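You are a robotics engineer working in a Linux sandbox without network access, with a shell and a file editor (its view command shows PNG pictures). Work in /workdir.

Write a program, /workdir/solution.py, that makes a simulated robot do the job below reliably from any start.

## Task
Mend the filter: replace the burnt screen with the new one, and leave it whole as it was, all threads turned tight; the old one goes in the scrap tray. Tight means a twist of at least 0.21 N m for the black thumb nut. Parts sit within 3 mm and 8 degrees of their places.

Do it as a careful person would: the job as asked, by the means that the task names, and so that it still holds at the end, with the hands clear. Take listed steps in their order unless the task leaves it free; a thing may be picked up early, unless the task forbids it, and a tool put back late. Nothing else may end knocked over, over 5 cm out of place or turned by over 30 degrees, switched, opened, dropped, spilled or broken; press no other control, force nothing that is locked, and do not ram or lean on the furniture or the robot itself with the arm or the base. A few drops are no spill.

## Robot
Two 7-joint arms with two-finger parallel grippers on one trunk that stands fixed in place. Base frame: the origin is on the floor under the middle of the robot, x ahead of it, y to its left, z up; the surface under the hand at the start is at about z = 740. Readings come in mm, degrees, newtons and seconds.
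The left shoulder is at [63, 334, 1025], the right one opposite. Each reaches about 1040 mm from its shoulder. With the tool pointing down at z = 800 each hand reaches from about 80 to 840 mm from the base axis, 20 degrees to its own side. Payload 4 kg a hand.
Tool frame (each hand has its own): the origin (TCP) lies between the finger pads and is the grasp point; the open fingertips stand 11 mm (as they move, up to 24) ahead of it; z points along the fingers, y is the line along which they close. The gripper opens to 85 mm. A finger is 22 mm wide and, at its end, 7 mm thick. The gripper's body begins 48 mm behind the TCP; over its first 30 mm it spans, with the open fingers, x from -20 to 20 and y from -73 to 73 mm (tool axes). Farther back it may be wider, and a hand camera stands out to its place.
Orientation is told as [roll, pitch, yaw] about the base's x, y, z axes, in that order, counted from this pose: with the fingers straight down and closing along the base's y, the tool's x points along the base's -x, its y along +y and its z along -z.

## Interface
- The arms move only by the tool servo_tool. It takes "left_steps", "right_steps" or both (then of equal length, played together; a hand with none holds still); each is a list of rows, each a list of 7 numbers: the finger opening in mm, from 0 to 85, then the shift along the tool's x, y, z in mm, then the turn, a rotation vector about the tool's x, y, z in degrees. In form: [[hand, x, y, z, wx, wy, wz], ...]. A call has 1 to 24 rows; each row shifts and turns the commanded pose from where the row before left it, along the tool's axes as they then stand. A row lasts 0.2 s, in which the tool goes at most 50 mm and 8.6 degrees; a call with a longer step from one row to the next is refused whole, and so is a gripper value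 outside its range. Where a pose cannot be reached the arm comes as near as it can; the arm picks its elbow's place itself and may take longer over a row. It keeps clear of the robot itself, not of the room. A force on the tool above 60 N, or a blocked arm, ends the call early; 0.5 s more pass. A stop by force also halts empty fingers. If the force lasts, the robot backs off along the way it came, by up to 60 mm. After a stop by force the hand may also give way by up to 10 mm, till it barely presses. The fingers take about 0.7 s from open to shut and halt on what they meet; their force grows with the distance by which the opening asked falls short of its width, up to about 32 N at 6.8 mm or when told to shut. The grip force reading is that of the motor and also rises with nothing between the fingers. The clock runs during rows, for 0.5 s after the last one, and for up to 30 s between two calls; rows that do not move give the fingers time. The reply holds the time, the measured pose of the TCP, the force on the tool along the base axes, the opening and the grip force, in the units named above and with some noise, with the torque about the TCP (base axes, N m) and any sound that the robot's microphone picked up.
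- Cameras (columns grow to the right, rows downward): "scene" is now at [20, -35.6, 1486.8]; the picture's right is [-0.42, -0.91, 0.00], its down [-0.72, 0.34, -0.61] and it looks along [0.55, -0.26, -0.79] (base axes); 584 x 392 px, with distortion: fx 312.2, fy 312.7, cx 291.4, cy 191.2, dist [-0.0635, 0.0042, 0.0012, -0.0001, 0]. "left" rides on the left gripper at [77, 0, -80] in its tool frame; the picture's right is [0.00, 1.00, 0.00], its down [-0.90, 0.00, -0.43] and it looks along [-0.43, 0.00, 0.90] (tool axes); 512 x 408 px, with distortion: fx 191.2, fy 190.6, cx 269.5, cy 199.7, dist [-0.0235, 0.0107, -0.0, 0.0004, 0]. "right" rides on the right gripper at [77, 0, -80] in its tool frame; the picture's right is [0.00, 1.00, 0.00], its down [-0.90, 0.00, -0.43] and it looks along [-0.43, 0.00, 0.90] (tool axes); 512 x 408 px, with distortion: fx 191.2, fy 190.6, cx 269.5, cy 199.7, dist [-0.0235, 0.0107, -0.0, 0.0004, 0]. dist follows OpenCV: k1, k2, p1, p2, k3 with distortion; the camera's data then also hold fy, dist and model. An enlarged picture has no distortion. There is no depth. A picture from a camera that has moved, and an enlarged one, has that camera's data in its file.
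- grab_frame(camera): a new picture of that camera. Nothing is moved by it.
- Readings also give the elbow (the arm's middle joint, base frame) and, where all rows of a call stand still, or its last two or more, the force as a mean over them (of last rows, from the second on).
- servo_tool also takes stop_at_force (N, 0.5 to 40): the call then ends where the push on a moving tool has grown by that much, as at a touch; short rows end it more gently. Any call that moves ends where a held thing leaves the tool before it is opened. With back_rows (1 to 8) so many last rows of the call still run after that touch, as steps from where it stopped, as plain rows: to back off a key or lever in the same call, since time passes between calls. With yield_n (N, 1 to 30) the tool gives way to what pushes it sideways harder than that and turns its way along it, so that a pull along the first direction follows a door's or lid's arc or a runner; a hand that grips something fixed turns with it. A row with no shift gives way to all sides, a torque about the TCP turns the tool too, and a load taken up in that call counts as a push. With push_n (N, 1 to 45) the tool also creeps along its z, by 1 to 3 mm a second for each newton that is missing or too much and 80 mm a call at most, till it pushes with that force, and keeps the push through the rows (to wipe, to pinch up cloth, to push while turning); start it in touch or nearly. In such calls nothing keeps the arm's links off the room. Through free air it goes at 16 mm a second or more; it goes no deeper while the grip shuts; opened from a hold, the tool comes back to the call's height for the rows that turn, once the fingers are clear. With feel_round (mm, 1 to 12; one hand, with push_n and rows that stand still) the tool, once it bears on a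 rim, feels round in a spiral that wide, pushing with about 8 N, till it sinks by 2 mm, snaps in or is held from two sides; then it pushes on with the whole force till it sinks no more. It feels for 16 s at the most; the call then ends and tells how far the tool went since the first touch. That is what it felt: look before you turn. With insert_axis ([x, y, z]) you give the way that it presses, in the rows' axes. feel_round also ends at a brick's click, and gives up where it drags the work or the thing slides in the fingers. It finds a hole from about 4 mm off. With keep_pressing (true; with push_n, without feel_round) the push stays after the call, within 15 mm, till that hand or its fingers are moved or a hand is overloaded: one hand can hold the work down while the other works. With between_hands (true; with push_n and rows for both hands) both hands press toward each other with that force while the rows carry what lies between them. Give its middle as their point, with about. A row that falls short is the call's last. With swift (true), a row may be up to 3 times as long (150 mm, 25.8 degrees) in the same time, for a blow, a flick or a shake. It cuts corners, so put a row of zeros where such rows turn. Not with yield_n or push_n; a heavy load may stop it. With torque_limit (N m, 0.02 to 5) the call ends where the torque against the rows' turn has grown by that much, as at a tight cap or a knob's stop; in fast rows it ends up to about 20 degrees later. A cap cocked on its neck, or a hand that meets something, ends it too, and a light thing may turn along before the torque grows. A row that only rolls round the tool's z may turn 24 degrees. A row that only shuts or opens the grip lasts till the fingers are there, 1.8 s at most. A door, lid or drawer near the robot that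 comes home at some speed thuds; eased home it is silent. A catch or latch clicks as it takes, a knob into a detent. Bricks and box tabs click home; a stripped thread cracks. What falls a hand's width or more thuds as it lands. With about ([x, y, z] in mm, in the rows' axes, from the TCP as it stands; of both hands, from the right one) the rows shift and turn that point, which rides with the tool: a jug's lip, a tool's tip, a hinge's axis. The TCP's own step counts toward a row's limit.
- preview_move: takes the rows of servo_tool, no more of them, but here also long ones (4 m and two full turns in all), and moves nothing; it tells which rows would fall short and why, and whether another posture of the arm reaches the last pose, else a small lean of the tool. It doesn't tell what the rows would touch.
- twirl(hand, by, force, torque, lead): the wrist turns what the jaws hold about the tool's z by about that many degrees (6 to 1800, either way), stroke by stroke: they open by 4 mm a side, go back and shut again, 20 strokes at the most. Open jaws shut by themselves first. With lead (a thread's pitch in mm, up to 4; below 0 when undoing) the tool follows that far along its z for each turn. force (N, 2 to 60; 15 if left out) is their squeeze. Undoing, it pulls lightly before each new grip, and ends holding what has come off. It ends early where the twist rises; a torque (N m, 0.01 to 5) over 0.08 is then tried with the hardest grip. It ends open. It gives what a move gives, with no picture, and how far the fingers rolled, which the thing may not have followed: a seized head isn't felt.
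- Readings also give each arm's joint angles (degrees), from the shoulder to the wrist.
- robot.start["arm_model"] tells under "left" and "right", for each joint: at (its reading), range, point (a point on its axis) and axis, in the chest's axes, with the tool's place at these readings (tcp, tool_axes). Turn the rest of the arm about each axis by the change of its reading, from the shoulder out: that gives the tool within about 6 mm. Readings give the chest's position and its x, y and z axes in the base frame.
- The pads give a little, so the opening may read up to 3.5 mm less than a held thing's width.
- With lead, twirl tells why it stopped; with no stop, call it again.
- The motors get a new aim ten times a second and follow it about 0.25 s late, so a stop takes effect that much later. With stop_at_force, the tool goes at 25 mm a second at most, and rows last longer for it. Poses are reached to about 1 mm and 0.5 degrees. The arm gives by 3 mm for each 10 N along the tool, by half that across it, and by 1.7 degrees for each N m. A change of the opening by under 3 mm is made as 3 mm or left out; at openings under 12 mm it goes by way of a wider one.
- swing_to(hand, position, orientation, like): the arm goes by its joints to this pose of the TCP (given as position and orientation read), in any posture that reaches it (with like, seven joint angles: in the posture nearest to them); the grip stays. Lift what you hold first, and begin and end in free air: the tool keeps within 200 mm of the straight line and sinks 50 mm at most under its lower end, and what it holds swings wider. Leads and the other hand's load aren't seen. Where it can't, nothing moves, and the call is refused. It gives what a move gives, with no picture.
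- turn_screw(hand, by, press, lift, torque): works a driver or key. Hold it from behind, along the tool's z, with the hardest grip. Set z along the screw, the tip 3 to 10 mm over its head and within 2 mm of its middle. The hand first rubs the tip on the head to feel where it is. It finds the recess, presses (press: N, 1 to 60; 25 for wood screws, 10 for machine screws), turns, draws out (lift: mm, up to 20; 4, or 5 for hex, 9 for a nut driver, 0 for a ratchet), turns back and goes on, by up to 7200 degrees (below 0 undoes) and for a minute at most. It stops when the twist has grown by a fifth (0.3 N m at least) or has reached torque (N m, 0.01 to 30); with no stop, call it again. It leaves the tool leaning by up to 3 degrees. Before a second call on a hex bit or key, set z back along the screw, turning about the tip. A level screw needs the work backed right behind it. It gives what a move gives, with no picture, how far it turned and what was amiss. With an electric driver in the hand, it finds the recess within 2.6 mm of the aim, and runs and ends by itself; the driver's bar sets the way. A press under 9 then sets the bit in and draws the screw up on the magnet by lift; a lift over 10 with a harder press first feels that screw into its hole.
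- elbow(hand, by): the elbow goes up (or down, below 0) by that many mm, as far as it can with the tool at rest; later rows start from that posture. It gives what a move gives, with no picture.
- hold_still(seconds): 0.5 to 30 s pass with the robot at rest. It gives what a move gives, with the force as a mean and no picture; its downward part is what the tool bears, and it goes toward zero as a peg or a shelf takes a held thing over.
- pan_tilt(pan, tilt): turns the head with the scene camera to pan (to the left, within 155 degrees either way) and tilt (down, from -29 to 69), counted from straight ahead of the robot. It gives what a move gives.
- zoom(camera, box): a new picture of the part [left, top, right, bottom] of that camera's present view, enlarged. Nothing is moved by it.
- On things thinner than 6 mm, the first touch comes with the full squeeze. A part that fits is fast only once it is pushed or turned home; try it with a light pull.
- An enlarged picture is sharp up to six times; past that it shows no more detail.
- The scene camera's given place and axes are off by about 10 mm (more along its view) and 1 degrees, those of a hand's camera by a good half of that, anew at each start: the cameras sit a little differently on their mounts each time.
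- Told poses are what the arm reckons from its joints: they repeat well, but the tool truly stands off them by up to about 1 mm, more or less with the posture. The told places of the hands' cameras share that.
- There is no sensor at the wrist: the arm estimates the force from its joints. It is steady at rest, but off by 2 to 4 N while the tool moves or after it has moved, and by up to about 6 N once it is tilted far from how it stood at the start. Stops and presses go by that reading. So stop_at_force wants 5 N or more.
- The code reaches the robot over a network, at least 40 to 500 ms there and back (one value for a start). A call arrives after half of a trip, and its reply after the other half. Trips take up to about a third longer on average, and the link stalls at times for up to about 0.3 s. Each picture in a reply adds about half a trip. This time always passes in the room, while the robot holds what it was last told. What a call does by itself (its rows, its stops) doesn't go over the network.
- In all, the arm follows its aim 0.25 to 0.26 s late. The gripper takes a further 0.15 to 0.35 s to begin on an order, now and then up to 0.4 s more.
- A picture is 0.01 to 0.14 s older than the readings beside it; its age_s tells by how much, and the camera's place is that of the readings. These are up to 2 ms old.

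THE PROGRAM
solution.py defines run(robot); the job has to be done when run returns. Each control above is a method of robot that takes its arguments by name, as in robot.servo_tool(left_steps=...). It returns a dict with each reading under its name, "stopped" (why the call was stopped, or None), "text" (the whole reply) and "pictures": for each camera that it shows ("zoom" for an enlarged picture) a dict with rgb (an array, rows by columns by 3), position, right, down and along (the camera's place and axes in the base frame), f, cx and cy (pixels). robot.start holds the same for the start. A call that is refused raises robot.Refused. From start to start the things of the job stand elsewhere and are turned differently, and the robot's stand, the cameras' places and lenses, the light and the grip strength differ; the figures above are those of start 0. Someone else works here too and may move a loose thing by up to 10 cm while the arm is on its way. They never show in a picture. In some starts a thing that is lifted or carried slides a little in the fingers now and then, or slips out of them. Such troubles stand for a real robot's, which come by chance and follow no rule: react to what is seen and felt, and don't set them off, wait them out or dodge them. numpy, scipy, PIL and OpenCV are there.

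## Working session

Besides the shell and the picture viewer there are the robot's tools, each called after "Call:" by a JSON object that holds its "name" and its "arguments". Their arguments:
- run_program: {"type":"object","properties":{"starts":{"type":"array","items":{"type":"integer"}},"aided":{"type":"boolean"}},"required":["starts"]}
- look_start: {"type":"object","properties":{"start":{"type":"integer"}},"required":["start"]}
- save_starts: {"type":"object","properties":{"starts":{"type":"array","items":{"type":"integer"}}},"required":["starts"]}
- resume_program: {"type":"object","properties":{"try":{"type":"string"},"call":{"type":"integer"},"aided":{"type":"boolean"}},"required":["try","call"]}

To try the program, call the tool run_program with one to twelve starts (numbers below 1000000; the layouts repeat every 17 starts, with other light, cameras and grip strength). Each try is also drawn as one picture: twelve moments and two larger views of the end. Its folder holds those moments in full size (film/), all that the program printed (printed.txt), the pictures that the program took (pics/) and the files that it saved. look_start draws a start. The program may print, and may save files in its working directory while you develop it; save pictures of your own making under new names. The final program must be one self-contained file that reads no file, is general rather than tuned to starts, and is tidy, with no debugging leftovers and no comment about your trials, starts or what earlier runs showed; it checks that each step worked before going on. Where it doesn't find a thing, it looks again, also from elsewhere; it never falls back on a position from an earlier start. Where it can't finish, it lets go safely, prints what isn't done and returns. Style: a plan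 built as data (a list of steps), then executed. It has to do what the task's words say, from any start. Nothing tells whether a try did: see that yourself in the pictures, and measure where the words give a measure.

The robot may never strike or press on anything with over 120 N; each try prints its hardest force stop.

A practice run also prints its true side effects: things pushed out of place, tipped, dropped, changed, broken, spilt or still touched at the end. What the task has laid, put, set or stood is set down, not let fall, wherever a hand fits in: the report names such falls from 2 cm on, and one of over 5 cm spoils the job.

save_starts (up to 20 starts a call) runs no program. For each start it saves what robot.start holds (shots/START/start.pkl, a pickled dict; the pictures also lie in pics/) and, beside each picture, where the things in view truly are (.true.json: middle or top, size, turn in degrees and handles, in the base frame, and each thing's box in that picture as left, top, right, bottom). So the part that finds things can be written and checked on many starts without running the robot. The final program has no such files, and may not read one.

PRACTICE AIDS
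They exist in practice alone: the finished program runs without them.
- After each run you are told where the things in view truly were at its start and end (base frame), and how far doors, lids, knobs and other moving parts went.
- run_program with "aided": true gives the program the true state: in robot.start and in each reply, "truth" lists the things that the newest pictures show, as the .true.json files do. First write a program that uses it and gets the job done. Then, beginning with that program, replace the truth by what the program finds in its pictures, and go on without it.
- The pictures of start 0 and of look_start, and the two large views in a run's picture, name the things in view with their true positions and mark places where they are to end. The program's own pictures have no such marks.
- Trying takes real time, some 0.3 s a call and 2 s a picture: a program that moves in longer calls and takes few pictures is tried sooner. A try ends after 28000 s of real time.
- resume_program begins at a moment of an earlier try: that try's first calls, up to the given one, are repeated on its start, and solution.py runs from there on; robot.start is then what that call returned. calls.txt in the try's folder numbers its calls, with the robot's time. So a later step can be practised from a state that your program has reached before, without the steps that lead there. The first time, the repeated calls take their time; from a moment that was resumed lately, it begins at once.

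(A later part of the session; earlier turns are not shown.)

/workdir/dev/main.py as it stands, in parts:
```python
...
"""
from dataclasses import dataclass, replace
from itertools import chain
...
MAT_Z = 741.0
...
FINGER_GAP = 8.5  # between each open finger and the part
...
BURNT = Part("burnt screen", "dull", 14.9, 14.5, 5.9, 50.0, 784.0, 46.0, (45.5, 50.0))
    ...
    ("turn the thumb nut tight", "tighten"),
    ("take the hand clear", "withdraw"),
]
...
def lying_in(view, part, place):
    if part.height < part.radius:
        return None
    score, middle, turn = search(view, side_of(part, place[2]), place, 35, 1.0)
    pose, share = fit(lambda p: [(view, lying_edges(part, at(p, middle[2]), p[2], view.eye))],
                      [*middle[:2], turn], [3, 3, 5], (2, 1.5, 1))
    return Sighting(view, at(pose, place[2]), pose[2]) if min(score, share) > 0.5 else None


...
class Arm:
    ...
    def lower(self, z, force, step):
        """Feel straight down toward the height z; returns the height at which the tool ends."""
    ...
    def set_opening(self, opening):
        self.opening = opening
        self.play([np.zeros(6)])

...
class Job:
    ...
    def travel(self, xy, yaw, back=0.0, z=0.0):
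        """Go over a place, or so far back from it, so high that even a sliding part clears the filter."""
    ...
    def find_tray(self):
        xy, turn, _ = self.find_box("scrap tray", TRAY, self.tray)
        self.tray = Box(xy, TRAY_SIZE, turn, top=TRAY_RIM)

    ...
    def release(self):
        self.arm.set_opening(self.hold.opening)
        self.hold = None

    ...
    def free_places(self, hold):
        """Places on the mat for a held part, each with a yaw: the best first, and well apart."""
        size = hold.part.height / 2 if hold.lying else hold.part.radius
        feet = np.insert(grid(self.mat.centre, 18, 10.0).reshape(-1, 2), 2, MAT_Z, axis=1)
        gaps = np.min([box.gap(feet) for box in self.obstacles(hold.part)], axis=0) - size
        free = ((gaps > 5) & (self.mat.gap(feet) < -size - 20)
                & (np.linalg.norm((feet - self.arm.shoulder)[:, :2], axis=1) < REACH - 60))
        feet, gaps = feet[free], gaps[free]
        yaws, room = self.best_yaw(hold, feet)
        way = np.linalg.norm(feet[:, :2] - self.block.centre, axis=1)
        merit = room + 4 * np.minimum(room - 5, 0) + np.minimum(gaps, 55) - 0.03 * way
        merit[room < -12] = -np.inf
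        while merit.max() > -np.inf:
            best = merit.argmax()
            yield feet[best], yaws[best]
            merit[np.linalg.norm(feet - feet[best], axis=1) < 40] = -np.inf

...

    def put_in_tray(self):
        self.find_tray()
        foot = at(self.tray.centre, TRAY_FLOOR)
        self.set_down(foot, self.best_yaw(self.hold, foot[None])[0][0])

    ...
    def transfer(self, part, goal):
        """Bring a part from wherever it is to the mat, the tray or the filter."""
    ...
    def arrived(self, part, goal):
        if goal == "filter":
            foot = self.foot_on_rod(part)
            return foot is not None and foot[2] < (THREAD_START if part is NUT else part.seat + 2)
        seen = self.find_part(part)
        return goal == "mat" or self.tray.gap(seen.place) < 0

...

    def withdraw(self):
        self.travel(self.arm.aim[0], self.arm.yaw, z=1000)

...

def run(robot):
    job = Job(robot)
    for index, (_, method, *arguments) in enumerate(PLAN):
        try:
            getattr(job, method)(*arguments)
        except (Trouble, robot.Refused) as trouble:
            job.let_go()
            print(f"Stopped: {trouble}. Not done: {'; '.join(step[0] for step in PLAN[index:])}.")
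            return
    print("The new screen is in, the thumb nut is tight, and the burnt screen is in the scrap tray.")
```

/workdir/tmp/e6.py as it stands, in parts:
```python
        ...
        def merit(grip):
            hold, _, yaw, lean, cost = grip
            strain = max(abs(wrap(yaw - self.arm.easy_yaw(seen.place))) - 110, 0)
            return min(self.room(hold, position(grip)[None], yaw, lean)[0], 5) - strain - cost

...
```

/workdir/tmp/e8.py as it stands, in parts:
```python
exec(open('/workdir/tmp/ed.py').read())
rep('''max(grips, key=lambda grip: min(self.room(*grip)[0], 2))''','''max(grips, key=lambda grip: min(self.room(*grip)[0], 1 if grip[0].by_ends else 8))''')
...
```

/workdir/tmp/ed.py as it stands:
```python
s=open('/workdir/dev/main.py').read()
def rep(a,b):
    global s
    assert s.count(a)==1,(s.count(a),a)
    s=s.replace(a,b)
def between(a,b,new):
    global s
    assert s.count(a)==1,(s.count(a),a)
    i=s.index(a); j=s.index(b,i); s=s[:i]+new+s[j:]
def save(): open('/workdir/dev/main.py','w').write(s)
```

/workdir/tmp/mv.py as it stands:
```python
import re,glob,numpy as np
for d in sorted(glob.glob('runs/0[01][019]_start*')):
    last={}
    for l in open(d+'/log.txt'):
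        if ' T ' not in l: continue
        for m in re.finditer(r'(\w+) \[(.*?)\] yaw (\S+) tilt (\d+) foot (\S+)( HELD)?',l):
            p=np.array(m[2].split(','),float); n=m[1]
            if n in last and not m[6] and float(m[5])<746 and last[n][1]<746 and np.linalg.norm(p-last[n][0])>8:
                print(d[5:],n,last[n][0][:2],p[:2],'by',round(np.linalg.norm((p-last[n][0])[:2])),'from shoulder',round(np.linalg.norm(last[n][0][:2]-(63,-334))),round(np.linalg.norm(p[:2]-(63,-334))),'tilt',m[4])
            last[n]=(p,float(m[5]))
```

```bash
cd /workdir && python - <<'EOF'
exec(open('/workdir/tmp/ed.py').read())
rep('''if min(score, share) > 0.5 else None''','''if score > 0.52 and share > 0.62 else None''')
rep('''        while merit.max() > -np.inf:''','''        while np.isfinite(merit).any():''')
rep('''from dataclasses import''','''from contextlib import suppress
from dataclasses import''')
rep('''    ("take the hand clear", "withdraw"),''','''    ("see that the burnt screen is still in the scrap tray", "check_tray"),
    ("take the hand clear", "withdraw"),''')
between('''    def withdraw(self):''','''def run(robot):''','''    def check_tray(self):
        self.find_tray()
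        if not self.arrived(BURNT, "tray"):
            self.transfer(BURNT, "tray")

    def withdraw(self):
        self.travel(self.arm.aim[0], self.arm.yaw, z=1000)

    def let_go(self):
        """Set down anything that is held, on the mat if that can be done, and take the open hand up."""
        for put in (self.put_on_mat, self.put_below):
            with suppress(Trouble, self.robot.Refused):
                if self.hold:
                    put()
        self.hold = None
        with suppress(Trouble, self.robot.Refused):
            self.arm.set_opening(min(self.arm.width + 2 * FINGER_GAP, 85.0))
            self.withdraw()


''')
rep('''    def put_in_tray(self):
''','''    def put_below(self):
        """Let the held part down on whatever is under it."""
        self.arm.lower(MAT_Z, force=6, step=2.5)
        self.release()

    def put_in_tray(self):
''')
save()
EOF
cat dev/main.py dev/harness.py > solution.py; awk 'length>120{print FILENAME": "FNR": "length}' dev/main.py; python -c "import ast;ast.parse(open('solution.py').read())"; cat tmp/summ.py | head -40
```

```text
import sys,re,glob,numpy as np
for d in sorted(glob.glob(f'runs/{sys.argv[1]}_start*'),key=lambda x:int(x.split('start')[1])):
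    L=open(d+'/log.txt').read().split('\n'); print('==',d,L[-2][:7],L[-2][-25:-10])
    stack={}; sc={}; holds=[]; tips=[]; ev=[]; cur=''; held=None; feet=[]; tw=[]
    for l in L:
        m=re.match(r'\s*([\d.]+) #(\d+)\s* ',l)
        if not m: 
            if l: ev.append(l[:150])
            continue
        body=l[m.end():]; depth=len(l)-len(body); body=body.strip(); pos=f'{m[1]}#{m[2]}'
        depth=len(l)-len(l[12:].lstrip())
        if body.startswith('>'):
            stack[depth]=body.split()[1]
            if 'transfer' in body: cur=body[11:].replace('screen retainer','ring').replace('thumb ','').replace(' screen','').replace(', ','>')
        ctx=stack.get(depth-1,'')
        if body.startswith('!') and ctx in('','transfer','arrived') or 'recover' in body or 'feel_round' in body or 'let_go' in body or '-> None' in body or '-> False' in body: ev.append(pos+' '+cur+' '+body[:230])
        if body.startswith('< search'): sc.setdefault(ctx+':s',[]).append(float(re.search(r'-> \(([\d.]+)',body)[1]))
        if body.startswith('< fit'): sc.setdefault(ctx+':f',[]).append(float(re.search(r'([\d.]+)\)$',body)[1]))
        if body.startswith('< hold'):
            v=np.array(re.findall(r'-?\d+\.\d*',body),float)
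            if len(v)==3: held=v
            else:
                dv=v[:3]-(held if held is not None and 'nut>mat' not in cur else [0,0,8.5]); holds.append(f'{cur} {dv[0]:.1f},{dv[1]:.1f},{dv[2]:.1f}/{v[3]:.1f}')
        if body.startswith('< tip'): tips.append(np.array(re.findall(r'-?\d+\.\d*',body),float)[:2])
        if body.startswith('< foot_on_rod') and 'None' not in body: feet.append(body.strip(' ]').split()[-1][:5])
        if body.startswith('. twirl'): tw.append(re.search(r'rolled: (-?\d+)',body)[1]+('T' if 'rose' in body else 'O' if 'come off' in body else '?'+body[-80:] if 'stopped' in body else ''))
        if body.startswith('T') and re.search(r'tilt ([5-9]|\d\d)',body): ev.append(pos+' '+cur+' '+body[:200])
    print('  min',' '.join(f'{k[:9]}{k[-2:]} {min(v):.2f}' for k,v in sc.items()))
    print('  hold',' | '.join(holds))
    if tips: print('  tip ptp',np.ptp(tips,axis=0).round(1),'feet',' '.join(feet),'twirl',' '.join(tw))
    for e in ev[:int(sys.argv[2]) if len(sys.argv)>2 else 12]: print('  *',e)
```

Call:
{"name": "run_program", "arguments": {"starts": [34,35,36,38,39,42,43,45,46,48], "aided": true}}

```text
start 34: the program ran to its end; ended at 806 s after 265 calls; force stops 0; side effects: none; picture: runs/024_start34/film.png
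truly, at the start (base frame, mm): glue filter base middle [613.0, -213.0, 804.0], turned -125.0 degrees; new screen middle [501.0, -55.0, 766.0], turned -99.0 degrees; filter bell middle [613.0, -213.0, 815.0], turned -125.0 degrees; black thumb nut middle [613.0, -213.0, 862.0], turned -125.0 degrees; scrap tray top [479.0, -197.0, 745.0], turned -90.0 degrees; tub middle [440.0, 170.0, 765.0], turned -90.0 degrees; scrap tray middle [479.0, -197.0, 756.0], turned -90.0 degrees; yellow port cap middle [440.0, -375.0, 749.0], turned -90.0 degrees; yellow port cap middle [385.0, -375.0, 749.0], turned -90.0 degrees; yellow port cap middle [440.0, -430.0, 749.0], turned -90.0 degrees; yellow port cap middle [385.0, -430.0, 749.0], turned -90.0 degrees; glue manifold middle [565.0, -405.0, 763.0], turned 180.0 degrees; towel middle [656.0, 153.0, 758.0], its own corners [[639.0, 156.0, 741.0], [630.0, 84.0, 743.0], [608.0, 94.0, 749.0], [676.0, 267.0, 741.0]], 24% lying open
truly, at the end (base frame, mm): glue filter base middle [613.0, -213.0, 804.0], turned -125.0 degrees; new screen middle [613.0, -213.0, 809.0], turned -117.0 degrees; filter bell middle [613.0, -213.0, 815.0], turned -125.0 degrees; black thumb nut middle [613.0, -213.0, 862.0], turned 48.0 degrees; burnt screen middle [479.0, -198.0, 770.0], turned -106.0 degrees; scrap tray top [479.0, -197.0, 745.0], turned -90.0 degrees; scrap tray middle [479.0, -197.0, 756.0], turned -90.0 degrees; rubber stamp middle [490.0, 455.0, 918.0], turned -90.0 degrees; test record slip middle [375.0, 440.0, 881.0], its own corners [[325.0, 474.0, 880.0], [325.0, 406.0, 881.0], [425.0, 406.0, 880.0], [425.0, 474.0, 880.0]], 100% lying open; yellow port cap middle [440.0, -375.0, 749.0], turned -90.0 degrees; yellow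 port cap middle [385.0, -375.0, 749.0], turned -90.0 degrees; test record slip middle [379.0, 512.0, 881.0], its own corners [[329.0, 546.0, 880.0], [329.0, 478.0, 880.0], [429.0, 478.0, 880.0], [429.0, 546.0, 880.0]], 100% lying open; yellow port cap middle [440.0, -430.0, 749.0], turned -90.0 degrees; glue manifold middle [565.0, -405.0, 763.0], turned 180.0 degrees; yellow port cap middle [385.0, -430.0, 749.0], turned -90.0 degrees; ink pad middle [485.0, 555.0, 886.0], turned -88.0 degrees
truly, parts that move: bronze bush slides from 0 (shut) to 10 (open) mm: 0 at the start, 0 to 0 on the way, 0 at the end; press ram slides from 0 (shut) to 26 (open) mm: 0 at the start, 0 to 0 on the way, 0 at the end
The new screen is in, the thumb nut is tight, and the burnt screen is in the scrap tray.

start 35: the program ran to its end; ended at 758 s after 260 calls; force stops 0; side effects: none; picture: runs/024_start35/film.png
truly, at the start (base frame, mm): glue filter base middle [716.0, -238.0, 804.0], turned -105.0 degrees; new screen middle [673.0, -42.0, 766.0], turned -82.0 degrees; filter bell middle [716.0, -238.0, 815.0], turned -105.0 degrees; black thumb nut middle [716.0, -238.0, 862.0], turned -105.0 degrees; scrap tray top [579.0, -256.0, 745.0], turned -93.0 degrees; tub middle [590.0, 170.0, 765.0], turned -90.0 degrees; yellow port cap middle [535.0, -375.0, 749.0], turned -90.0 degrees; yellow port cap middle [535.0, -430.0, 749.0], turned -90.0 degrees; yellow port cap middle [590.0, -375.0, 749.0], turned -90.0 degrees; scrap tray middle [579.0, -256.0, 756.0], turned -93.0 degrees; yellow port cap middle [590.0, -430.0, 749.0], turned -90.0 degrees; towel middle [806.0, 154.0, 758.0], its own corners [[789.0, 156.0, 741.0], [780.0, 84.0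, 743.0], [758.0, 94.0, 749.0], [826.0, 268.0, 741.0]], 24% lying open
truly, at the end (base frame, mm): glue filter base middle [716.0, -238.0, 804.0], turned -105.0 degrees; new screen middle [716.0, -238.0, 809.0], turned -104.0 degrees; filter bell middle [716.0, -239.0, 815.0], turned -105.0 degrees; black thumb nut middle [716.0, -238.0, 862.0], turned -163.0 degrees; burnt screen middle [579.0, -256.0, 770.0], turned -143.0 degrees; scrap tray top [579.0, -256.0, 745.0], turned -93.0 degrees; scrap tray middle [579.0, -256.0, 756.0], turned -93.0 degrees; yellow port cap middle [535.0, -375.0, 749.0], turned -90.0 degrees; yellow port cap middle [590.0, -375.0, 749.0], turned -90.0 degrees; test record slip middle [525.0, 440.0, 881.0], its own corners [[475.0, 474.0, 880.0], [475.0, 406.0, 881.0], [575.0, 406.0, 880.0], [575.0, 474.0, 880.0]], 100% lying open; yellow port cap middle [535.0, -430.0, 749.0], turned -90.0 degrees; yellow port cap middle [590.0, -430.0, 749.0], turned -90.0 degrees; test record slip middle [529.0, 512.0, 881.0], its own corners [[479.0, 546.0, 880.0], [479.0, 478.0, 880.0], [579.0, 478.0, 880.0], [579.0, 546.0, 880.0]], 100% lying open; glue manifold middle [715.0, -405.0, 763.0], turned 180.0 degrees; rubber stamp middle [640.0, 455.0, 918.0], turned -90.0 degrees
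The new screen is in, the thumb nut is tight, and the burnt screen is in the scrap tray.

start 36: the program ran to its end; ended at 798 s after 265 calls; force stops 0; side effects: none; picture: runs/024_start36/film.png
truly, at the start (base frame, mm): glue filter base middle [473.0, -80.0, 804.0], turned -100.0 degrees; new screen middle [608.0, -38.0, 766.0], turned -98.0 degrees; filter bell middle [473.0, -80.0, 815.0], turned -100.0 degrees; black thumb nut middle [473.0, -80.0, 862.0], turned -100.0 degrees; scrap tray top [513.0, -237.0, 745.0], turned -76.0 degrees; tub middle [490.0, 170.0, 765.0], turned -90.0 degrees; yellow port cap middle [435.0, -375.0, 749.0], turned -90.0 degrees; yellow port cap middle [490.0, -375.0, 749.0], turned -90.0 degrees; yellow port cap middle [435.0, -430.0, 749.0], turned -90.0 degrees; yellow port cap middle [490.0, -430.0, 749.0], turned -90.0 degrees; scrap tray middle [513.0, -237.0, 756.0], turned -76.0 degrees; glue manifold middle [615.0, -405.0, 763.0], turned 180.0 degrees; test record slip middle [425.0, 440.0, 881.0], its own corners [[375.0, 474.0, 880.0], [375.0, 406.0, 881.0], [475.0, 406.0, 880.0], [475.0, 474.0, 880.0]], 100% lying open; rubber stamp middle [540.0, 455.0, 918.0], turned -90.0 degrees; towel middle [706.0, 153.0, 758.0], its own corners [[689.0, 156.0, 741.0], [680.0, 84.0, 743.0], [658.0, 94.0, 749.0], [726.0, 267.0, 741.0]], 24% lying open
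truly, at the end (base frame, mm): glue filter base middle [473.0, -80.0, 804.0], turned -100.0 degrees; new screen middle [474.0, -80.0, 809.0], turned -103.0 degrees; filter bell middle [473.0, -80.0, 815.0], turned -101.0 degrees; black thumb nut middle [473.0, -80.0, 862.0], turned 113.0 degrees; burnt screen middle [512.0, -237.0, 770.0], turned -87.0 degrees; scrap tray top [513.0, -237.0, 745.0], turned -76.0 degrees; scrap tray middle [513.0, -237.0, 756.0], turned -76.0 degrees; yellow port cap middle [490.0, -375.0, 749.0], turned -90.0 degrees; test record slip middle [425.0, 440.0, 881.0], its own corners [[375.0, 474.0, 880.0], [375.0, 406.0, 881.0], [475.0, 406.0, 880.0], [475.0, 474.0, 880.0]], 100% lying open; yellow port cap middle [435.0, -375.0, 749.0], turned -90.0 degrees; rubber stamp middle [540.0, 455.0, 918.0], turned -90.0 degrees; yellow port cap middle [490.0, -430.0, 749.0], turned -90.0 degrees; yellow port cap middle [435.0, -430.0, 749.0], turned -90.0 degrees; test record slip middle [429.0, 512.0, 881.0], its own corners [[379.0, 546.0, 880.0], [379.0, 478.0, 880.0], [479.0, 478.0, 880.0], [479.0, 546.0, 880.0]], 100% lying open; glue manifold middle [615.0, -405.0, 763.0], turned 180.0 degrees; test record slip middle [425.0, 584.0, 881.0], its own corners [[375.0, 618.0, 880.0], [375.0, 550.0, 880.0], [475.0, 550.0, 880.0], [475.0, 618.0, 880.0]], 100% lying open
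truly, parts that move: bronze bush slides from 0 (shut) to 10 (open) mm: 0 at the start, 0 to 0 on the way, 0 at the end
The new screen is in, the thumb nut is tight, and the burnt screen is in the scrap tray.

start 38: the program ran to its end; ended at 770 s after 278 calls; force stops 0; side effects: none; picture: runs/024_start38/film.png
truly, at the start (base frame, mm): glue filter base middle [626.0, -195.0, 804.0], turned -75.0 degrees; new screen middle [606.0, -15.0, 766.0], turned -73.0 degrees; filter bell middle [626.0, -195.0, 815.0], turned -75.0 degrees; black thumb nut middle [626.0, -195.0, 862.0], turned -75.0 degrees; scrap tray top [499.0, -221.0, 745.0], turned -79.0 degrees; yellow port cap middle [490.0, -430.0, 749.0], turned -90.0 degrees; yellow port cap middle [435.0, -430.0, 749.0], turned -90.0 degrees; yellow port cap middle [490.0, -375.0, 749.0], turned -90.0 degrees; yellow port cap middle [435.0, -375.0, 749.0], turned -90.0 degrees; tub middle [490.0, 170.0, 765.0], turned -90.0 degrees; glue manifold middle [615.0, -405.0, 763.0], turned 180.0 degrees; scrap tray middle [499.0, -221.0, 756.0], turned -79.0 degrees; test record slip middle [425.0, 440.0, 881.0], its own corners [[375.0, 474.0, 880.0], [375.0, 406.0, 881.0], [475.0, 406.0, 880.0], [475.0, 474.0, 880.0]], 100% lying open; rubber stamp middle [540.0, 455.0, 918.0], turned -90.0 degrees; towel middle [706.0, 154.0, 758.0], its own corners [[689.0, 156.0, 741.0], [680.0, 84.0, 743.0], [658.0, 94.0, 749.0], [726.0, 268.0, 741.0]], 24% lying open
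truly, at the end (base frame, mm): glue filter base middle [626.0, -195.0, 804.0], turned -75.0 degrees; new screen middle [625.0, -194.0, 809.0], turned 172.0 degrees; filter bell middle [626.0, -195.0, 815.0], turned -75.0 degrees; black thumb nut middle [626.0, -195.0, 862.0], turned -100.0 degrees; burnt screen middle [499.0, -220.0, 770.0], turned -119.0 degrees; scrap tray top [499.0, -221.0, 745.0], turned -79.0 degrees; scrap tray middle [499.0, -221.0, 756.0], turned -79.0 degrees; test record slip middle [425.0, 440.0, 881.0], its own corners [[375.0, 474.0, 880.0], [375.0, 406.0, 881.0], [475.0, 406.0, 880.0], [475.0, 474.0, 880.0]], 100% lying open; rubber stamp middle [540.0, 455.0, 918.0], turned -90.0 degrees; yellow port cap middle [435.0, -375.0, 749.0], turned -90.0 degrees; yellow port cap middle [490.0, -375.0, 749.0], turned -90.0 degrees; test record slip middle [429.0, 512.0, 881.0], its own corners [[379.0, 546.0, 880.0], [379.0, 478.0, 880.0], [479.0, 478.0, 880.0], [479.0, 546.0, 880.0]], 100% lying open; yellow port cap middle [435.0, -430.0, 749.0], turned -90.0 degrees; yellow port cap middle [490.0, -430.0, 749.0], turned -90.0 degrees; glue manifold middle [615.0, -405.0, 763.0], turned 180.0 degrees; test record slip middle [425.0, 584.0, 881.0], its own corners [[375.0, 618.0, 880.0], [375.0, 550.0, 880.0], [475.0, 550.0, 880.0], [475.0, 618.0, 880.0]], 100% lying open
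truly, parts that move: bronze bush slides from 0 (shut) to 10 (open) mm: 0 at the start, 0 to 0 on the way, 0 at the end
The new screen is in, the thumb nut is tight, and the burnt screen is in the scrap tray.

start 39: the program ran to its end; ended at 768 s after 260 calls; force stops 0; side effects: none; picture: runs/024_start39/film.png
truly, at the start (base frame, mm): glue filter base middle [667.0, -161.0, 804.0], turned -73.0 degrees; new screen middle [578.0, 23.0, 766.0], turned -74.0 degrees; filter bell middle [667.0, -161.0, 815.0], turned -73.0 degrees; black thumb nut middle [667.0, -161.0, 862.0], turned -73.0 degrees; scrap tray top [521.0, -185.0, 745.0], turned -100.0 degrees; yellow port cap middle [435.0, -325.0, 749.0], turned -90.0 degrees; yellow port cap middle [490.0, -325.0, 749.0], turned -90.0 degrees; yellow port cap middle [435.0, -380.0, 749.0], turned -90.0 degrees; yellow port cap middle [490.0, -380.0, 749.0], turned -90.0 degrees; scrap tray middle [521.0, -185.0, 756.0], turned -100.0 degrees; glue manifold middle [615.0, -355.0, 763.0], turned 180.0 degrees; tub middle [490.0, 220.0, 765.0], turned -90.0 degrees; towel middle [706.0, 203.0, 758.0], its own corners [[689.0, 206.0, 741.0], [680.0, 134.0, 743.0], [658.0, 144.0, 749.0], [726.0, 317.0, 741.0]], 24% lying open
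truly, at the end (base frame, mm): glue filter base middle [667.0, -161.0, 804.0], turned -73.0 degrees; new screen middle [667.0, -160.0, 809.0], turned -103.0 degrees; filter bell middle [666.0, -160.0, 815.0], turned -72.0 degrees; black thumb nut middle [667.0, -161.0, 862.0], turned -94.0 degrees; burnt screen middle [522.0, -184.0, 770.0], turned -74.0 degrees; scrap tray top [521.0, -185.0, 745.0], turned -100.0 degrees; scrap tray middle [521.0, -185.0, 756.0], turned -100.0 degrees; yellow port cap middle [490.0, -325.0, 749.0], turned -90.0 degrees; yellow port cap middle [435.0, -325.0, 749.0], turned -90.0 degrees; test record slip middle [425.0, 490.0, 881.0], its own corners [[375.0, 524.0, 880.0], [375.0, 456.0, 881.0], [475.0, 456.0, 880.0], [475.0, 524.0, 880.0]], 100% lying open; yellow port cap middle [490.0, -380.0, 749.0], turned -90.0 degrees; yellow port cap middle [435.0, -380.0, 749.0], turned -90.0 degrees; rubber stamp middle [540.0, 505.0, 918.0], turned -90.0 degrees; glue manifold middle [615.0, -355.0, 763.0], turned 180.0 degrees; test record slip middle [429.0, 562.0, 881.0], its own corners [[379.0, 596.0, 880.0], [379.0, 528.0, 880.0], [479.0, 528.0, 880.0], [479.0, 596.0, 880.0]], 100% lying open; ink pad middle [535.0, 605.0, 886.0], turned -88.0 degrees
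truly, parts that move: bronze bush slides from 0 (shut) to 10 (open) mm: 0 at the start, 0 to 0 on the way, 0 at the end
The new screen is in, the thumb nut is tight, and the burnt screen is in the scrap tray.

start 42: the program ran to its end; ended at 747 s after 261 calls; force stops 0; side effects: none; picture: runs/024_start42/film.png
truly, at the start (base frame, mm): glue filter base middle [651.0, -191.0, 804.0], turned -116.0 degrees; new screen middle [512.0, -30.0, 766.0], turned -86.0 degrees; filter bell middle [651.0, -191.0, 815.0], turned -116.0 degrees; black thumb nut middle [651.0, -191.0, 862.0], turned -116.0 degrees; scrap tray top [429.0, -219.0, 745.0], turned -90.0 degrees; yellow port cap middle [440.0, -375.0, 749.0], turned -90.0 degrees; yellow port cap middle [385.0, -375.0, 749.0], turned -90.0 degrees; scrap tray middle [429.0, -219.0, 756.0], turned -90.0 degrees; yellow port cap middle [440.0, -430.0, 749.0], turned -90.0 degrees; yellow port cap middle [385.0, -430.0, 749.0], turned -90.0 degrees; towel middle [656.0, 154.0, 758.0], its own corners [[639.0, 156.0, 741.0], [630.0, 84.0, 743.0], [608.0, 94.0, 749.0], [676.0, 268.0, 741.0]], 24% lying open; glue manifold middle [565.0, -405.0, 763.0], turned 180.0 degrees; tub middle [440.0, 170.0, 765.0], turned -90.0 degrees; leaflet middle [857.0, -61.0, 873.0], turned -89.0 degrees; rubber stamp middle [490.0, 455.0, 918.0], turned -90.0 degrees
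truly, at the end (base frame, mm): glue filter base middle [651.0, -191.0, 804.0], turned -116.0 degrees; new screen middle [651.0, -190.0, 809.0], turned -119.0 degrees; filter bell middle [651.0, -191.0, 815.0], turned -116.0 degrees; black thumb nut middle [651.0, -191.0, 862.0], turned 46.0 degrees; burnt screen middle [430.0, -219.0, 770.0], turned -100.0 degrees; scrap tray top [429.0, -219.0, 745.0], turned -90.0 degrees; scrap tray middle [429.0, -219.0, 756.0], turned -90.0 degrees; rubber stamp middle [490.0, 455.0, 918.0], turned -90.0 degrees; test record slip middle [375.0, 440.0, 881.0], its own corners [[325.0, 474.0, 880.0], [325.0, 406.0, 881.0], [425.0, 406.0, 880.0], [425.0, 474.0, 880.0]], 100% lying open; yellow port cap middle [385.0, -375.0, 749.0], turned -90.0 degrees; yellow port cap middle [440.0, -375.0, 749.0], turned -90.0 degrees; test record slip middle [379.0, 512.0, 881.0], its own corners [[329.0, 546.0, 880.0], [329.0, 478.0, 880.0], [429.0, 478.0, 880.0], [429.0, 546.0, 880.0]], 100% lying open; yellow port cap middle [385.0, -430.0, 749.0], turned -90.0 degrees; yellow port cap middle [440.0, -430.0, 749.0], turned -90.0 degrees; glue manifold middle [565.0, -405.0, 763.0], turned 180.0 degrees; ink pad middle [485.0, 555.0, 886.0], turned -88.0 degrees
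The new screen is in, the thumb nut is tight, and the burnt screen is in the scrap tray.

start 43: the program ran to its end; ended at 777 s after 261 calls; force stops 0; side effects: none; picture: runs/024_start43/film.png
truly, at the start (base frame, mm): glue filter base middle [671.0, -53.0, 804.0], turned -121.0 degrees; new screen middle [545.0, 31.0, 766.0], turned -71.0 degrees; filter bell middle [671.0, -53.0, 815.0], turned -121.0 degrees; black thumb nut middle [671.0, -53.0, 862.0], turned -121.0 degrees; scrap tray top [521.0, -160.0, 745.0], turned -111.0 degrees; tub middle [490.0, 220.0, 765.0], turned -90.0 degrees; yellow port cap middle [435.0, -325.0, 749.0], turned -90.0 degrees; yellow port cap middle [490.0, -325.0, 749.0], turned -90.0 degrees; yellow port cap middle [435.0, -380.0, 749.0], turned -90.0 degrees; scrap tray middle [521.0, -160.0, 756.0], turned -111.0 degrees; yellow port cap middle [490.0, -380.0, 749.0], turned -90.0 degrees; towel middle [706.0, 203.0, 758.0], its own corners [[689.0, 206.0, 741.0], [680.0, 134.0, 743.0], [658.0, 144.0, 749.0], [726.0, 317.0, 741.0]], 24% lying open; test record slip middle [425.0, 490.0, 881.0], its own corners [[375.0, 524.0, 880.0], [375.0, 456.0, 881.0], [475.0, 456.0, 880.0], [475.0, 524.0, 880.0]], 100% lying open; glue manifold middle [615.0, -355.0, 763.0], turned 180.0 degrees
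truly, at the end (base frame, mm): glue filter base middle [671.0, -53.0, 804.0], turned -121.0 degrees; new screen middle [671.0, -53.0, 809.0], turned -109.0 degrees; filter bell middle [671.0, -52.0, 815.0], turned -121.0 degrees; black thumb nut middle [671.0, -53.0, 862.0], turned -170.0 degrees; burnt screen middle [520.0, -161.0, 770.0], turned -131.0 degrees; scrap tray top [521.0, -160.0, 745.0], turned -111.0 degrees; scrap tray middle [521.0, -160.0, 756.0], turned -111.0 degrees; yellow port cap middle [490.0, -325.0, 749.0], turned -90.0 degrees; yellow port cap middle [435.0, -325.0, 749.0], turned -90.0 degrees; test record slip middle [425.0, 490.0, 881.0], its own corners [[375.0, 524.0, 880.0], [375.0, 456.0, 881.0], [475.0, 456.0, 880.0], [475.0, 524.0, 880.0]], 100% lying open; rubber stamp middle [540.0, 505.0, 918.0], turned -90.0 degrees; yellow port cap middle [490.0, -380.0, 749.0], turned -90.0 degrees; yellow port cap middle [435.0, -380.0, 749.0], turned -90.0 degrees; glue manifold middle [615.0, -355.0, 763.0], turned 180.0 degrees; test record slip middle [429.0, 562.0, 881.0], its own corners [[379.0, 596.0, 880.0], [379.0, 528.0, 880.0], [479.0, 528.0, 880.0], [479.0, 596.0, 880.0]], 100% lying open; ink pad middle [535.0, 605.0, 886.0], turned -88.0 degrees
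truly, parts that move: bronze bush slides from 0 (shut) to 10 (open) mm: 0 at the start, 0 to 0 on the way, 0 at the end
The new screen is in, the thumb nut is tight, and the burnt screen is in the scrap tray.

start 45: the program ran to its end; ended at 833 s after 261 calls; force stops 0; side effects: none; picture: runs/024_start45/film.png
truly, at the start (base frame, mm): glue filter base middle [598.0, -66.0, 804.0], turned -107.0 degrees; new screen middle [433.0, 18.0, 766.0], turned -77.0 degrees; filter bell middle [598.0, -66.0, 815.0], turned -107.0 degrees; black thumb nut middle [598.0, -66.0, 862.0], turned -107.0 degrees; scrap tray top [409.0, -175.0, 745.0], turned -64.0 degrees; scrap tray middle [409.0, -175.0, 756.0], turned -64.0 degrees; yellow port cap middle [390.0, -325.0, 749.0], turned -90.0 degrees; yellow port cap middle [335.0, -325.0, 749.0], turned -90.0 degrees; tub middle [390.0, 220.0, 765.0], turned -90.0 degrees; glue manifold middle [515.0, -355.0, 763.0], turned 180.0 degrees; yellow port cap middle [390.0, -380.0, 749.0], turned -90.0 degrees; towel middle [606.0, 203.0, 758.0], its own corners [[589.0, 206.0, 741.0], [580.0, 134.0, 743.0], [558.0, 144.0, 749.0], [626.0, 317.0, 741.0]], 24% lying open; yellow port cap middle [335.0, -380.0, 749.0], turned -90.0 degrees; rubber stamp middle [440.0, 505.0, 918.0], turned -90.0 degrees; test record slip middle [325.0, 490.0, 881.0], its own corners [[275.0, 524.0, 880.0], [275.0, 456.0, 881.0], [375.0, 456.0, 880.0], [375.0, 524.0, 880.0]], 100% lying open
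truly, at the end (base frame, mm): glue filter base middle [598.0, -66.0, 804.0], turned -107.0 degrees; new screen middle [597.0, -66.0, 809.0], turned -96.0 degrees; filter bell middle [598.0, -66.0, 815.0], turned -107.0 degrees; black thumb nut middle [598.0, -66.0, 862.0], turned 59.0 degrees; burnt screen middle [409.0, -175.0, 770.0], turned -134.0 degrees; scrap tray top [409.0, -175.0, 745.0], turned -64.0 degrees; scrap tray middle [409.0, -175.0, 756.0], turned -64.0 degrees; rubber stamp middle [440.0, 505.0, 918.0], turned -90.0 degrees; yellow port cap middle [390.0, -325.0, 749.0], turned -90.0 degrees; yellow port cap middle [335.0, -325.0, 749.0], turned -90.0 degrees; test record slip middle [325.0, 490.0, 881.0], its own corners [[275.0, 524.0, 880.0], [275.0, 456.0, 881.0], [375.0, 456.0, 880.0], [375.0, 524.0, 880.0]], 100% lying open; yellow port cap middle [390.0, -380.0, 749.0], turned -90.0 degrees; yellow port cap middle [335.0, -380.0, 749.0], turned -90.0 degrees; glue manifold middle [515.0, -355.0, 763.0], turned 180.0 degrees; test record slip middle [329.0, 562.0, 881.0], its own corners [[279.0, 596.0, 880.0], [279.0, 528.0, 880.0], [379.0, 528.0, 880.0], [379.0, 596.0, 880.0]], 100% lying open; bronze bush middle [540.0, 585.0, 912.0], slid to 0.0 (shut 0.0, open 10.0)
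truly, parts that move: bronze bush slides from 0 (shut) to 10 (open) mm: 0 at the start, 0 to 0 on the way, 0 at the end; press ram slides from 0 (shut) to 26 (open) mm: 0 at the start, 0 to 0 on the way, 0 at the end
The new screen is in, the thumb nut is tight, and the burnt screen is in the scrap tray.

start 46: the program ran to its end; ended at 748 s after 261 calls; force stops 0; side effects: none; picture: runs/024_start46/film.png
truly, at the start (base frame, mm): glue filter base middle [729.0, -156.0, 804.0], turned -77.0 degrees; new screen middle [707.0, -37.0, 766.0], turned -106.0 degrees; filter bell middle [729.0, -156.0, 815.0], turned -77.0 degrees; black thumb nut middle [729.0, -156.0, 862.0], turned -77.0 degrees; scrap tray top [578.0, -223.0, 745.0], turned -84.0 degrees; tub middle [590.0, 170.0, 765.0], turned -90.0 degrees; yellow port cap middle [535.0, -375.0, 749.0], turned -90.0 degrees; test record slip middle [525.0, 440.0, 881.0], its own corners [[475.0, 474.0, 880.0], [475.0, 406.0, 881.0], [575.0, 406.0, 880.0], [575.0, 474.0, 880.0]], 100% lying open; yellow port cap middle [535.0, -430.0, 749.0], turned -90.0 degrees; yellow port cap middle [590.0, -375.0, 749.0], turned -90.0 degrees; scrap tray middle [578.0, -223.0, 756.0], turned -84.0 degrees; yellow port cap middle [590.0, -430.0, 749.0], turned -90.0 degrees; rubber stamp middle [640.0, 455.0, 918.0], turned -90.0 degrees; test record slip middle [529.0, 512.0, 881.0], its own corners [[479.0, 546.0, 880.0], [479.0, 478.0, 880.0], [579.0, 478.0, 880.0], [579.0, 546.0, 880.0]], 100% lying open; glue manifold middle [715.0, -405.0, 763.0], turned 180.0 degrees
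truly, at the end (base frame, mm): glue filter base middle [729.0, -156.0, 804.0], turned -77.0 degrees; new screen middle [729.0, -156.0, 809.0], turned 179.0 degrees; filter bell middle [729.0, -156.0, 815.0], turned -77.0 degrees; black thumb nut middle [729.0, -156.0, 862.0], turned -139.0 degrees; burnt screen middle [578.0, -222.0, 770.0], turned -62.0 degrees; scrap tray top [578.0, -223.0, 745.0], turned -84.0 degrees; scrap tray middle [578.0, -223.0, 756.0], turned -84.0 degrees; yellow port cap middle [535.0, -375.0, 749.0], turned -90.0 degrees; yellow port cap middle [590.0, -375.0, 749.0], turned -90.0 degrees; test record slip middle [525.0, 440.0, 881.0], its own corners [[475.0, 474.0, 880.0], [475.0, 406.0, 881.0], [575.0, 406.0, 880.0], [575.0, 474.0, 880.0]], 100% lying open; yellow port cap middle [535.0, -430.0, 749.0], turned -90.0 degrees; yellow port cap middle [590.0, -430.0, 749.0], turned -90.0 degrees; test record slip middle [529.0, 512.0, 881.0], its own corners [[479.0, 546.0, 880.0], [479.0, 478.0, 880.0], [579.0, 478.0, 880.0], [579.0, 546.0, 880.0]], 100% lying open; glue manifold middle [715.0, -405.0, 763.0], turned 180.0 degrees; rubber stamp middle [640.0, 455.0, 918.0], turned -90.0 degrees; test record slip middle [525.0, 584.0, 881.0], its own corners [[475.0, 618.0, 880.0], [475.0, 550.0, 880.0], [575.0, 550.0, 880.0], [575.0, 618.0, 880.0]], 100% lying open
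The new screen is in, the thumb nut is tight, and the burnt screen is in the scrap tray.

start 48: the program ran to its end; ended at 861 s after 274 calls; force stops 0; side effects: none; picture: runs/024_start48/film.png
truly, at the start (base frame, mm): glue filter base middle [627.0, -260.0, 804.0], turned -114.0 degrees; new screen middle [499.0, -75.0, 766.0], turned -85.0 degrees; filter bell middle [627.0, -260.0, 815.0], turned -114.0 degrees; black thumb nut middle [627.0, -260.0, 862.0], turned -114.0 degrees; scrap tray top [457.0, -253.0, 745.0], turned -114.0 degrees; yellow port cap middle [385.0, -425.0, 749.0], turned -90.0 degrees; yellow port cap middle [440.0, -425.0, 749.0], turned -90.0 degrees; towel middle [656.0, 104.0, 758.0], its own corners [[639.0, 106.0, 741.0], [630.0, 34.0, 743.0], [608.0, 44.0, 749.0], [676.0, 218.0, 741.0]], 24% lying open; scrap tray middle [457.0, -253.0, 756.0], turned -114.0 degrees; yellow port cap middle [385.0, -480.0, 749.0], turned -90.0 degrees; tub middle [440.0, 120.0, 765.0], turned -90.0 degrees; yellow port cap middle [440.0, -480.0, 749.0], turned -90.0 degrees; glue manifold middle [565.0, -455.0, 763.0], turned 180.0 degrees
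truly, at the end (base frame, mm): glue filter base middle [627.0, -260.0, 804.0], turned -114.0 degrees; new screen middle [627.0, -261.0, 809.0], turned -138.0 degrees; filter bell middle [627.0, -261.0, 815.0], turned -115.0 degrees; black thumb nut middle [627.0, -260.0, 862.0], turned 62.0 degrees; burnt screen middle [457.0, -253.0, 770.0], turned -121.0 degrees; scrap tray top [457.0, -253.0, 745.0], turned -114.0 degrees; rubber stamp middle [490.0, 405.0, 918.0], turned -90.0 degrees; scrap tray middle [457.0, -253.0, 756.0], turned -114.0 degrees; test record slip middle [375.0, 390.0, 881.0], its own corners [[325.0, 424.0, 880.0], [325.0, 356.0, 881.0], [425.0, 356.0, 880.0], [425.0, 424.0, 880.0]], 100% lying open; test record slip middle [379.0, 462.0, 881.0], its own corners [[329.0, 496.0, 880.0], [329.0, 428.0, 880.0], [429.0, 428.0, 880.0], [429.0, 496.0, 880.0]], 100% lying open; yellow port cap middle [385.0, -425.0, 749.0], turned -90.0 degrees; yellow port cap middle [440.0, -425.0, 749.0], turned -90.0 degrees; ink pad middle [485.0, 505.0, 886.0], turned -88.0 degrees; test record slip middle [375.0, 534.0, 881.0], its own corners [[325.0, 568.0, 880.0], [325.0, 500.0, 880.0], [425.0, 500.0, 880.0], [425.0, 568.0, 880.0]], 100% lying open; bronze bush middle [590.0, 485.0, 912.0], slid to 0.0 (shut 0.0, open 10.0); yellow port cap middle [385.0, -480.0, 749.0], turned -90.0 degrees
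truly, parts that move: bronze bush slides from 0 (shut) to 10 (open) mm: 0 at the start, 0 to 0 on the way, 0 at the end; press ram slides from 0 (shut) to 26 (open) mm: 0 at the start, 0 to 0 on the way, 0 at the end
The new screen is in, the thumb nut is tight, and the burnt screen is in the scrap tray.
```

```bash
cd /workdir; python tmp/summ.py 024 6 | cut -c1-330; python tmp/mv.py 2>/dev/null | tail -20
```

```text
== runs/024_start34  806.1  5 real 1438.536
  min calibrate:s 0.96 calibrate:s 0.75 calibrate:f 0.80 find_tray:s 0.91 sight:s:s 0.36 sight:f:f 0.33 find_part:s 0.99 find_filt:s 0.78 find_filt:f 0.78 foot_on_r:s 0.62 foot_on_r:f 0.78 check_hol:s 0.61 check_hol:f 0.71 take_stan:s 0.78 take_stan:f 0.80 find_rod::f 0.90
  hold nut>mat 0.5,-0.1,1.5/0.0 | bell>mat 0.1,0.0,0.4/-0.0 | ring>mat 0.1,0.1,-0.4/-0.0 | burnt>tray 0.1,0.0,1.4/0.0 | new>filter 0.4,-0.1,-0.1/-0.0 | ring>filter 0.0,-0.1,0.0/-0.0 | bell>filter 0.1,-0.0,-0.2/0.0 | nut>filter 0.3,-0.1,-1.6/-0.0
  tip ptp [0.2 0.1] feet 852.8 855.8 858.7 778.5 834.1 784.1 784.3 833.1 778.6 857.8 857.7 854.2 twirl -910 -730 -550O 910 910 332T
== runs/024_start35  757.5  0 real 1357.989
  min calibrate:s 0.85 calibrate:s 0.76 calibrate:f 0.80 find_tray:s 0.90 sight:s:s 0.36 sight:f:f 0.26 find_part:s 0.99 find_filt:s 0.76 find_filt:f 0.72 foot_on_r:s 0.66 foot_on_r:f 0.69 check_hol:s 0.73 check_hol:f 0.87 take_stan:s 0.84 take_stan:f 0.86 find_rod::f 0.91
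  hold nut>mat 0.1,0.1,-0.8/-0.0 | bell>mat 0.0,0.1,-0.1/-0.0 | ring>mat 0.2,-0.0,-1.1/-0.0 | burnt>tray 0.1,0.0,-0.4/0.0 | new>filter 0.2,0.1,-0.4/0.0 | ring>filter -0.0,0.1,0.3/-0.0 | bell>filter -0.2,0.1,-0.1/-0.0 | nut>filter -0.2,-0.3,0.2/0.0
  tip ptp [0.1 0.3] feet 852.7 855.2 858.7 777.6 833.0 783.2 783.3 833.2 778.1 856.4 857.3 854.1 twirl -880 -890 -530O 890 890 389T
== runs/024_start36  798.2  5 real 1441.562
  min calibrate:s 0.78 calibrate:s 0.78 calibrate:f 0.84 find_tray:s 0.91 sight:s:s 0.39 sight:f:f 0.32 find_part:s 0.99 find_filt:s 0.80 find_filt:f 0.82 foot_on_r:s 0.58 foot_on_r:f 0.75 check_hol:s 0.60 check_hol:f 0.73 take_stan:s 0.77 take_stan:f 0.85 find_rod::f 1.00
  hold nut>mat 0.2,0.1,0.9/0.0 | bell>mat 0.0,-0.0,-0.6/0.0 | ring>mat -0.1,0.2,0.8/0.0 | burnt>tray 0.2,0.2,-0.3/0.0 | new>filter 0.6,-0.1,0.5/-0.0 | ring>filter 0.8,0.0,-1.1/-0.0 | bell>filter 0.1,0.1,0.1/-0.0 | nut>filter 0.2,0.4,-0.9/0.0
  tip ptp [0.1 0.3] feet 853.0 856.8 860. 777.7 834.2 784.4 784.4 834. 778.2 857.1 858.0 853.3 twirl -930 -930 -390O 930 930 300T
== runs/024_start38  769.7  8 real 1371.465
  min calibrate:s 0.94 calibrate:s 0.78 calibrate:f 0.80 find_tray:s 0.91 sight:s:s 0.00 sight:f:f 0.01 find_part:s 0.99 find_filt:s 0.78 find_filt:f 0.80 foot_on_r:s 0.61 foot_on_r:f 0.84 check_hol:s 0.68 check_hol:f 0.86 take_stan:s 0.00 take_stan:f 0.88 find_rod::f 0.76
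  hold nut>mat 0.1,-0.1,0.3/0.0 | bell>mat 0.3,0.0,0.5/0.0 | ring>mat 0.2,0.1,-1.0/-0.0 | burnt>tray 0.5,0.0,0.4/0.0 | new>filter 0.4,0.2,-0.1/0.0 | ring>filter 0.2,0.1,-0.6/-0.0 | bell>filter 0.2,0.0,-0.3/-0.0 | nut>filter 0.1,0.3,-0.4/0.0
  tip ptp [0.8 0.3] feet 853.7 856.2 859.0 778.4 833.2 784.2 784.7 833.2 778.3 857.6 857.6 854.5 twirl -900 -720 -720O 910 910 331T
  * 411.7#136 new>filter ! take_standing Setback the new screen is not where it was
  * 411.7#136 new>filter > recover new screen
== runs/024_start39  767.8  60 real 1384.30
  min calibrate:s 0.98 calibrate:s 0.74 calibrate:f 0.77 find_tray:s 0.91 sight:s:s 0.35 sight:f:f 0.22 find_part:s 0.99 find_filt:s 0.77 find_filt:f 0.78 foot_on_r:s 0.58 foot_on_r:f 0.80 check_hol:s 0.69 check_hol:f 0.80 take_stan:s 0.77 take_stan:f 0.86 find_rod::f 0.77
  hold nut>mat 0.5,0.2,1.3/0.0 | bell>mat -0.0,0.2,24.4/0.0 | ring>mat 0.1,0.2,-0.3/-0.0 | burnt>tray 0.1,0.2,0.2/0.0 | new>filter 0.1,0.2,0.4/0.0 | ring>filter 0.3,0.3,0.0/-0.0 | bell>filter 0.2,0.2,-0.8/0.0 | nut>filter 0.3,0.2,-0.5/0.0
  tip ptp [0.2 0.4] feet 853.1 855.6 858.3 778.2 834.0 784.6 783.2 833.7 778.4 857.7 858.0 853.6 twirl -900 -720 -720O 900 900 373T
== runs/024_start42  747.0  1 real 1483.403
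  min calibrate:s 0.93 calibrate:s 0.77 calibrate:f 0.78 find_tray:s 0.90 sight:s:s 0.39 sight:f:f 0.33 find_part:s 0.98 find_filt:s 0.74 find_filt:f 0.68 foot_on_r:s 0.63 foot_on_r:f 0.81 check_hol:s 0.57 check_hol:f 0.80 take_stan:s 0.72 take_stan:f 0.86 find_rod::f 0.98
  hold nut>mat 0.2,-0.2,-0.2/0.0 | bell>mat 0.2,-0.2,-0.7/-0.0 | ring>mat -0.2,-0.2,0.1/-0.0 | burnt>tray 0.1,-0.3,0.4/0.0 | new>filter 0.1,-0.4,0.0/0.0 | ring>filter -0.1,-0.3,0.5/-0.0 | bell>filter -0.2,-0.4,0.0/0.0 | nut>filter 0.2,-0.2,-0.5/0.0
  tip ptp [0.3 0.3] feet 852.1 856.2 859. 777.4 834.8 784.3 783.7 834.3 777.5 857.6 858.0 853.6 twirl -910 -900 -360O 900 900 373T
== runs/024_start43  776.8  1 real 1465.574
  min calibrate:s 0.94 calibrate:s 0.77 calibrate:f 0.78 find_tray:s 0.90 sight:s:s 0.34 sight:f:f 0.30 find_part:s 0.99 find_filt:s 0.83 find_filt:f 0.75 foot_on_r:s 0.58 foot_on_r:f 0.73 check_hol:s 0.59 check_hol:f 0.78 take_stan:s 0.70 take_stan:f 0.87 find_rod::f 1.00
  hold nut>mat 0.0,0.2,1.1/0.0 | bell>mat 0.4,-0.1,-0.4/-0.0 | ring>mat -0.0,-0.0,-0.4/0.0 | burnt>tray 0.3,0.2,-0.4/-0.0 | new>filter 0.3,0.1,1.4/-0.0 | ring>filter -0.0,0.0,-0.1/0.0 | bell>filter 0.3,-0.1,6.8/-0.0 | nut>filter 0.4,-0.0,-1.0/0.0
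  tip ptp [0.1 0.2] feet 853.5 856.0 860.0 778.3 834.6 784.8 784.8 833.9 779.1 858.4 857.5 854.3 twirl -890 -890 -530O 890 890 388T
== runs/024_start45  832.5  1 real 1548.002
  min calibrate:s 0.95 calibrate:s 0.80 calibrate:f 0.83 find_tray:s 0.91 sight:s:s 0.31 sight:f:f 0.32 find_part:s 0.99 find_filt:s 0.80 find_filt:f 0.77 foot_on_r:s 0.61 foot_on_r:f 0.82 check_hol:s 0.69 check_hol:f 0.90 take_stan:s 0.76 take_stan:f 0.87 find_rod::f 1.00
  hold nut>mat 0.7,-0.4,0.4/0.0 | bell>mat 0.2,-0.3,-0.0/0.1 | ring>mat 0.1,-0.1,-0.2/-0.0 | burnt>tray -0.0,-0.1,-0.2/0.0 | new>filter 0.1,-0.1,-0.1/0.0 | ring>filter 0.4,-0.1,-1.8/-0.0 | bell>filter 0.1,-0.3,-0.5/-0.0 | nut>filter 0.2,-0.5,-0.7/0.0
  tip ptp [0.2 0.2] feet 852.4 855.7 859.0 778.1 833.5 783.8 783.9 834.0 778.2 857.9 857.3 853.8 twirl -730 -900 -540O 900 900 372T
== runs/024_start46  747.8  1 real 1406.142
  min calibrate:s 0.96 calibrate:s 0.79 calibrate:f 0.78 find_tray:s 0.92 sight:s:s 0.41 sight:f:f 0.24 find_part:s 0.99 find_filt:s 0.81 find_filt:f 0.84 foot_on_r:s 0.64 foot_on_r:f 0.80 check_hol:s 0.67 check_hol:f 0.79 take_stan:s 0.88 take_stan:f 0.83 find_rod::f 0.80
  hold nut>mat 0.2,0.1,-0.4/0.0 | bell>mat -0.1,-0.1,0.3/0.0 | ring>mat 0.1,-0.0,0.5/-0.0 | burnt>tray -0.0,0.0,-0.6/0.0 | new>filter 0.2,-0.0,0.3/0.0 | ring>filter 0.1,0.0,0.2/-0.0 | bell>filter -0.1,-0.1,0.3/0.0 | nut>filter 0.2,0.1,-0.2/0.0
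  tip ptp [0.9 0.3] feet 852.0 855.5 858.6 778.0 834.5 783.5 782.7 833.5 778.3 857.1 858.2 854.1 twirl -880 -880 -520O 880 880 404T
  * 510.8#205 bell>filter . servo_tool {'push_n': 10, 'feel_round': 3, 'insert_axis': [-0.0017453283658981867, 0.0, 0.9999984769132879]} [727.4, -155.7, 836.0] [-0.1, 0.5, -165.3] F [0.6, 0.5, 1.4] w 46.8 j [14.4, 64.2, -0.3, 37.2, 0.2, 78.0, 0.2] E [428.0
== runs/024_start48  861.0  74 real 1603.77
  min calibrate:s 0.88 calibrate:s 0.74 calibrate:f 0.78 find_tray:s 0.91 sight:s:s 0.38 sight:f:f 0.26 find_part:s 0.99 find_filt:s 0.79 find_filt:f 0.72 foot_on_r:s 0.56 foot_on_r:f 0.78 check_hol:s 0.62 check_hol:f 0.83 take_stan:s 0.73 take_stan:f 0.85 find_rod::f 0.85
  hold nut>mat 0.3,-0.1,0.8/0.0 | bell>mat 0.0,-0.1,-0.0/0.0 | ring>mat 0.1,-0.1,-0.0/-0.0 | burnt>tray -0.2,-0.2,0.7/0.0 | new>filter 0.1,-0.1,-0.2/-0.0 | ring>filter 0.2,-0.1,-0.7/-0.0 | bell>filter 0.0,-0.5,-1.0/-0.0 | nut>filter 0.2,-0.0,-0.8/0.0
  tip ptp [0.3 0.3] feet 853.4 857. 859.6 778.7 834.2 785.3 783.9 834.3 778.7 857.8 858.1 855.1 853.7 twirl -910 -730 -550O 910 910 331T 1T
010_start15 new [597.  23.] [541.  -8.] by 64 from shoulder 642 579 tilt 0
010_start2 nut [ 601. -127.] [650. -76.] by 71 from shoulder 576 641 tilt 0
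010_start4 new [606. -15.] [562. -23.] by 45 from shoulder 630 588 tilt 0
010_start8 new [512. -30.] [ 568. -102.] by 91 from shoulder 542 556 tilt 0
011_start1 new [673. -42.] [ 680. -138.] by 96 from shoulder 676 647 tilt 90
011_start10 new [553.  29.] [498.  34.] by 55 from shoulder 610 570 tilt 0
011_start22 nut [541. -54.] [622. -18.] by 89 from shoulder 554 642 tilt 0
011_start26 ring [ 621. -226.] [ 701. -247.] by 83 from shoulder 568 644 tilt 0
011_start3 ring [571.  27.] [484.   5.] by 90 from shoulder 623 541 tilt 0
011_start6 new [535.  23.] [591.  13.] by 57 from shoulder 592 632 tilt 0
019_start1 new [ 680. -138.] [ 733. -131.] by 53 from shoulder 647 700 tilt 90
```

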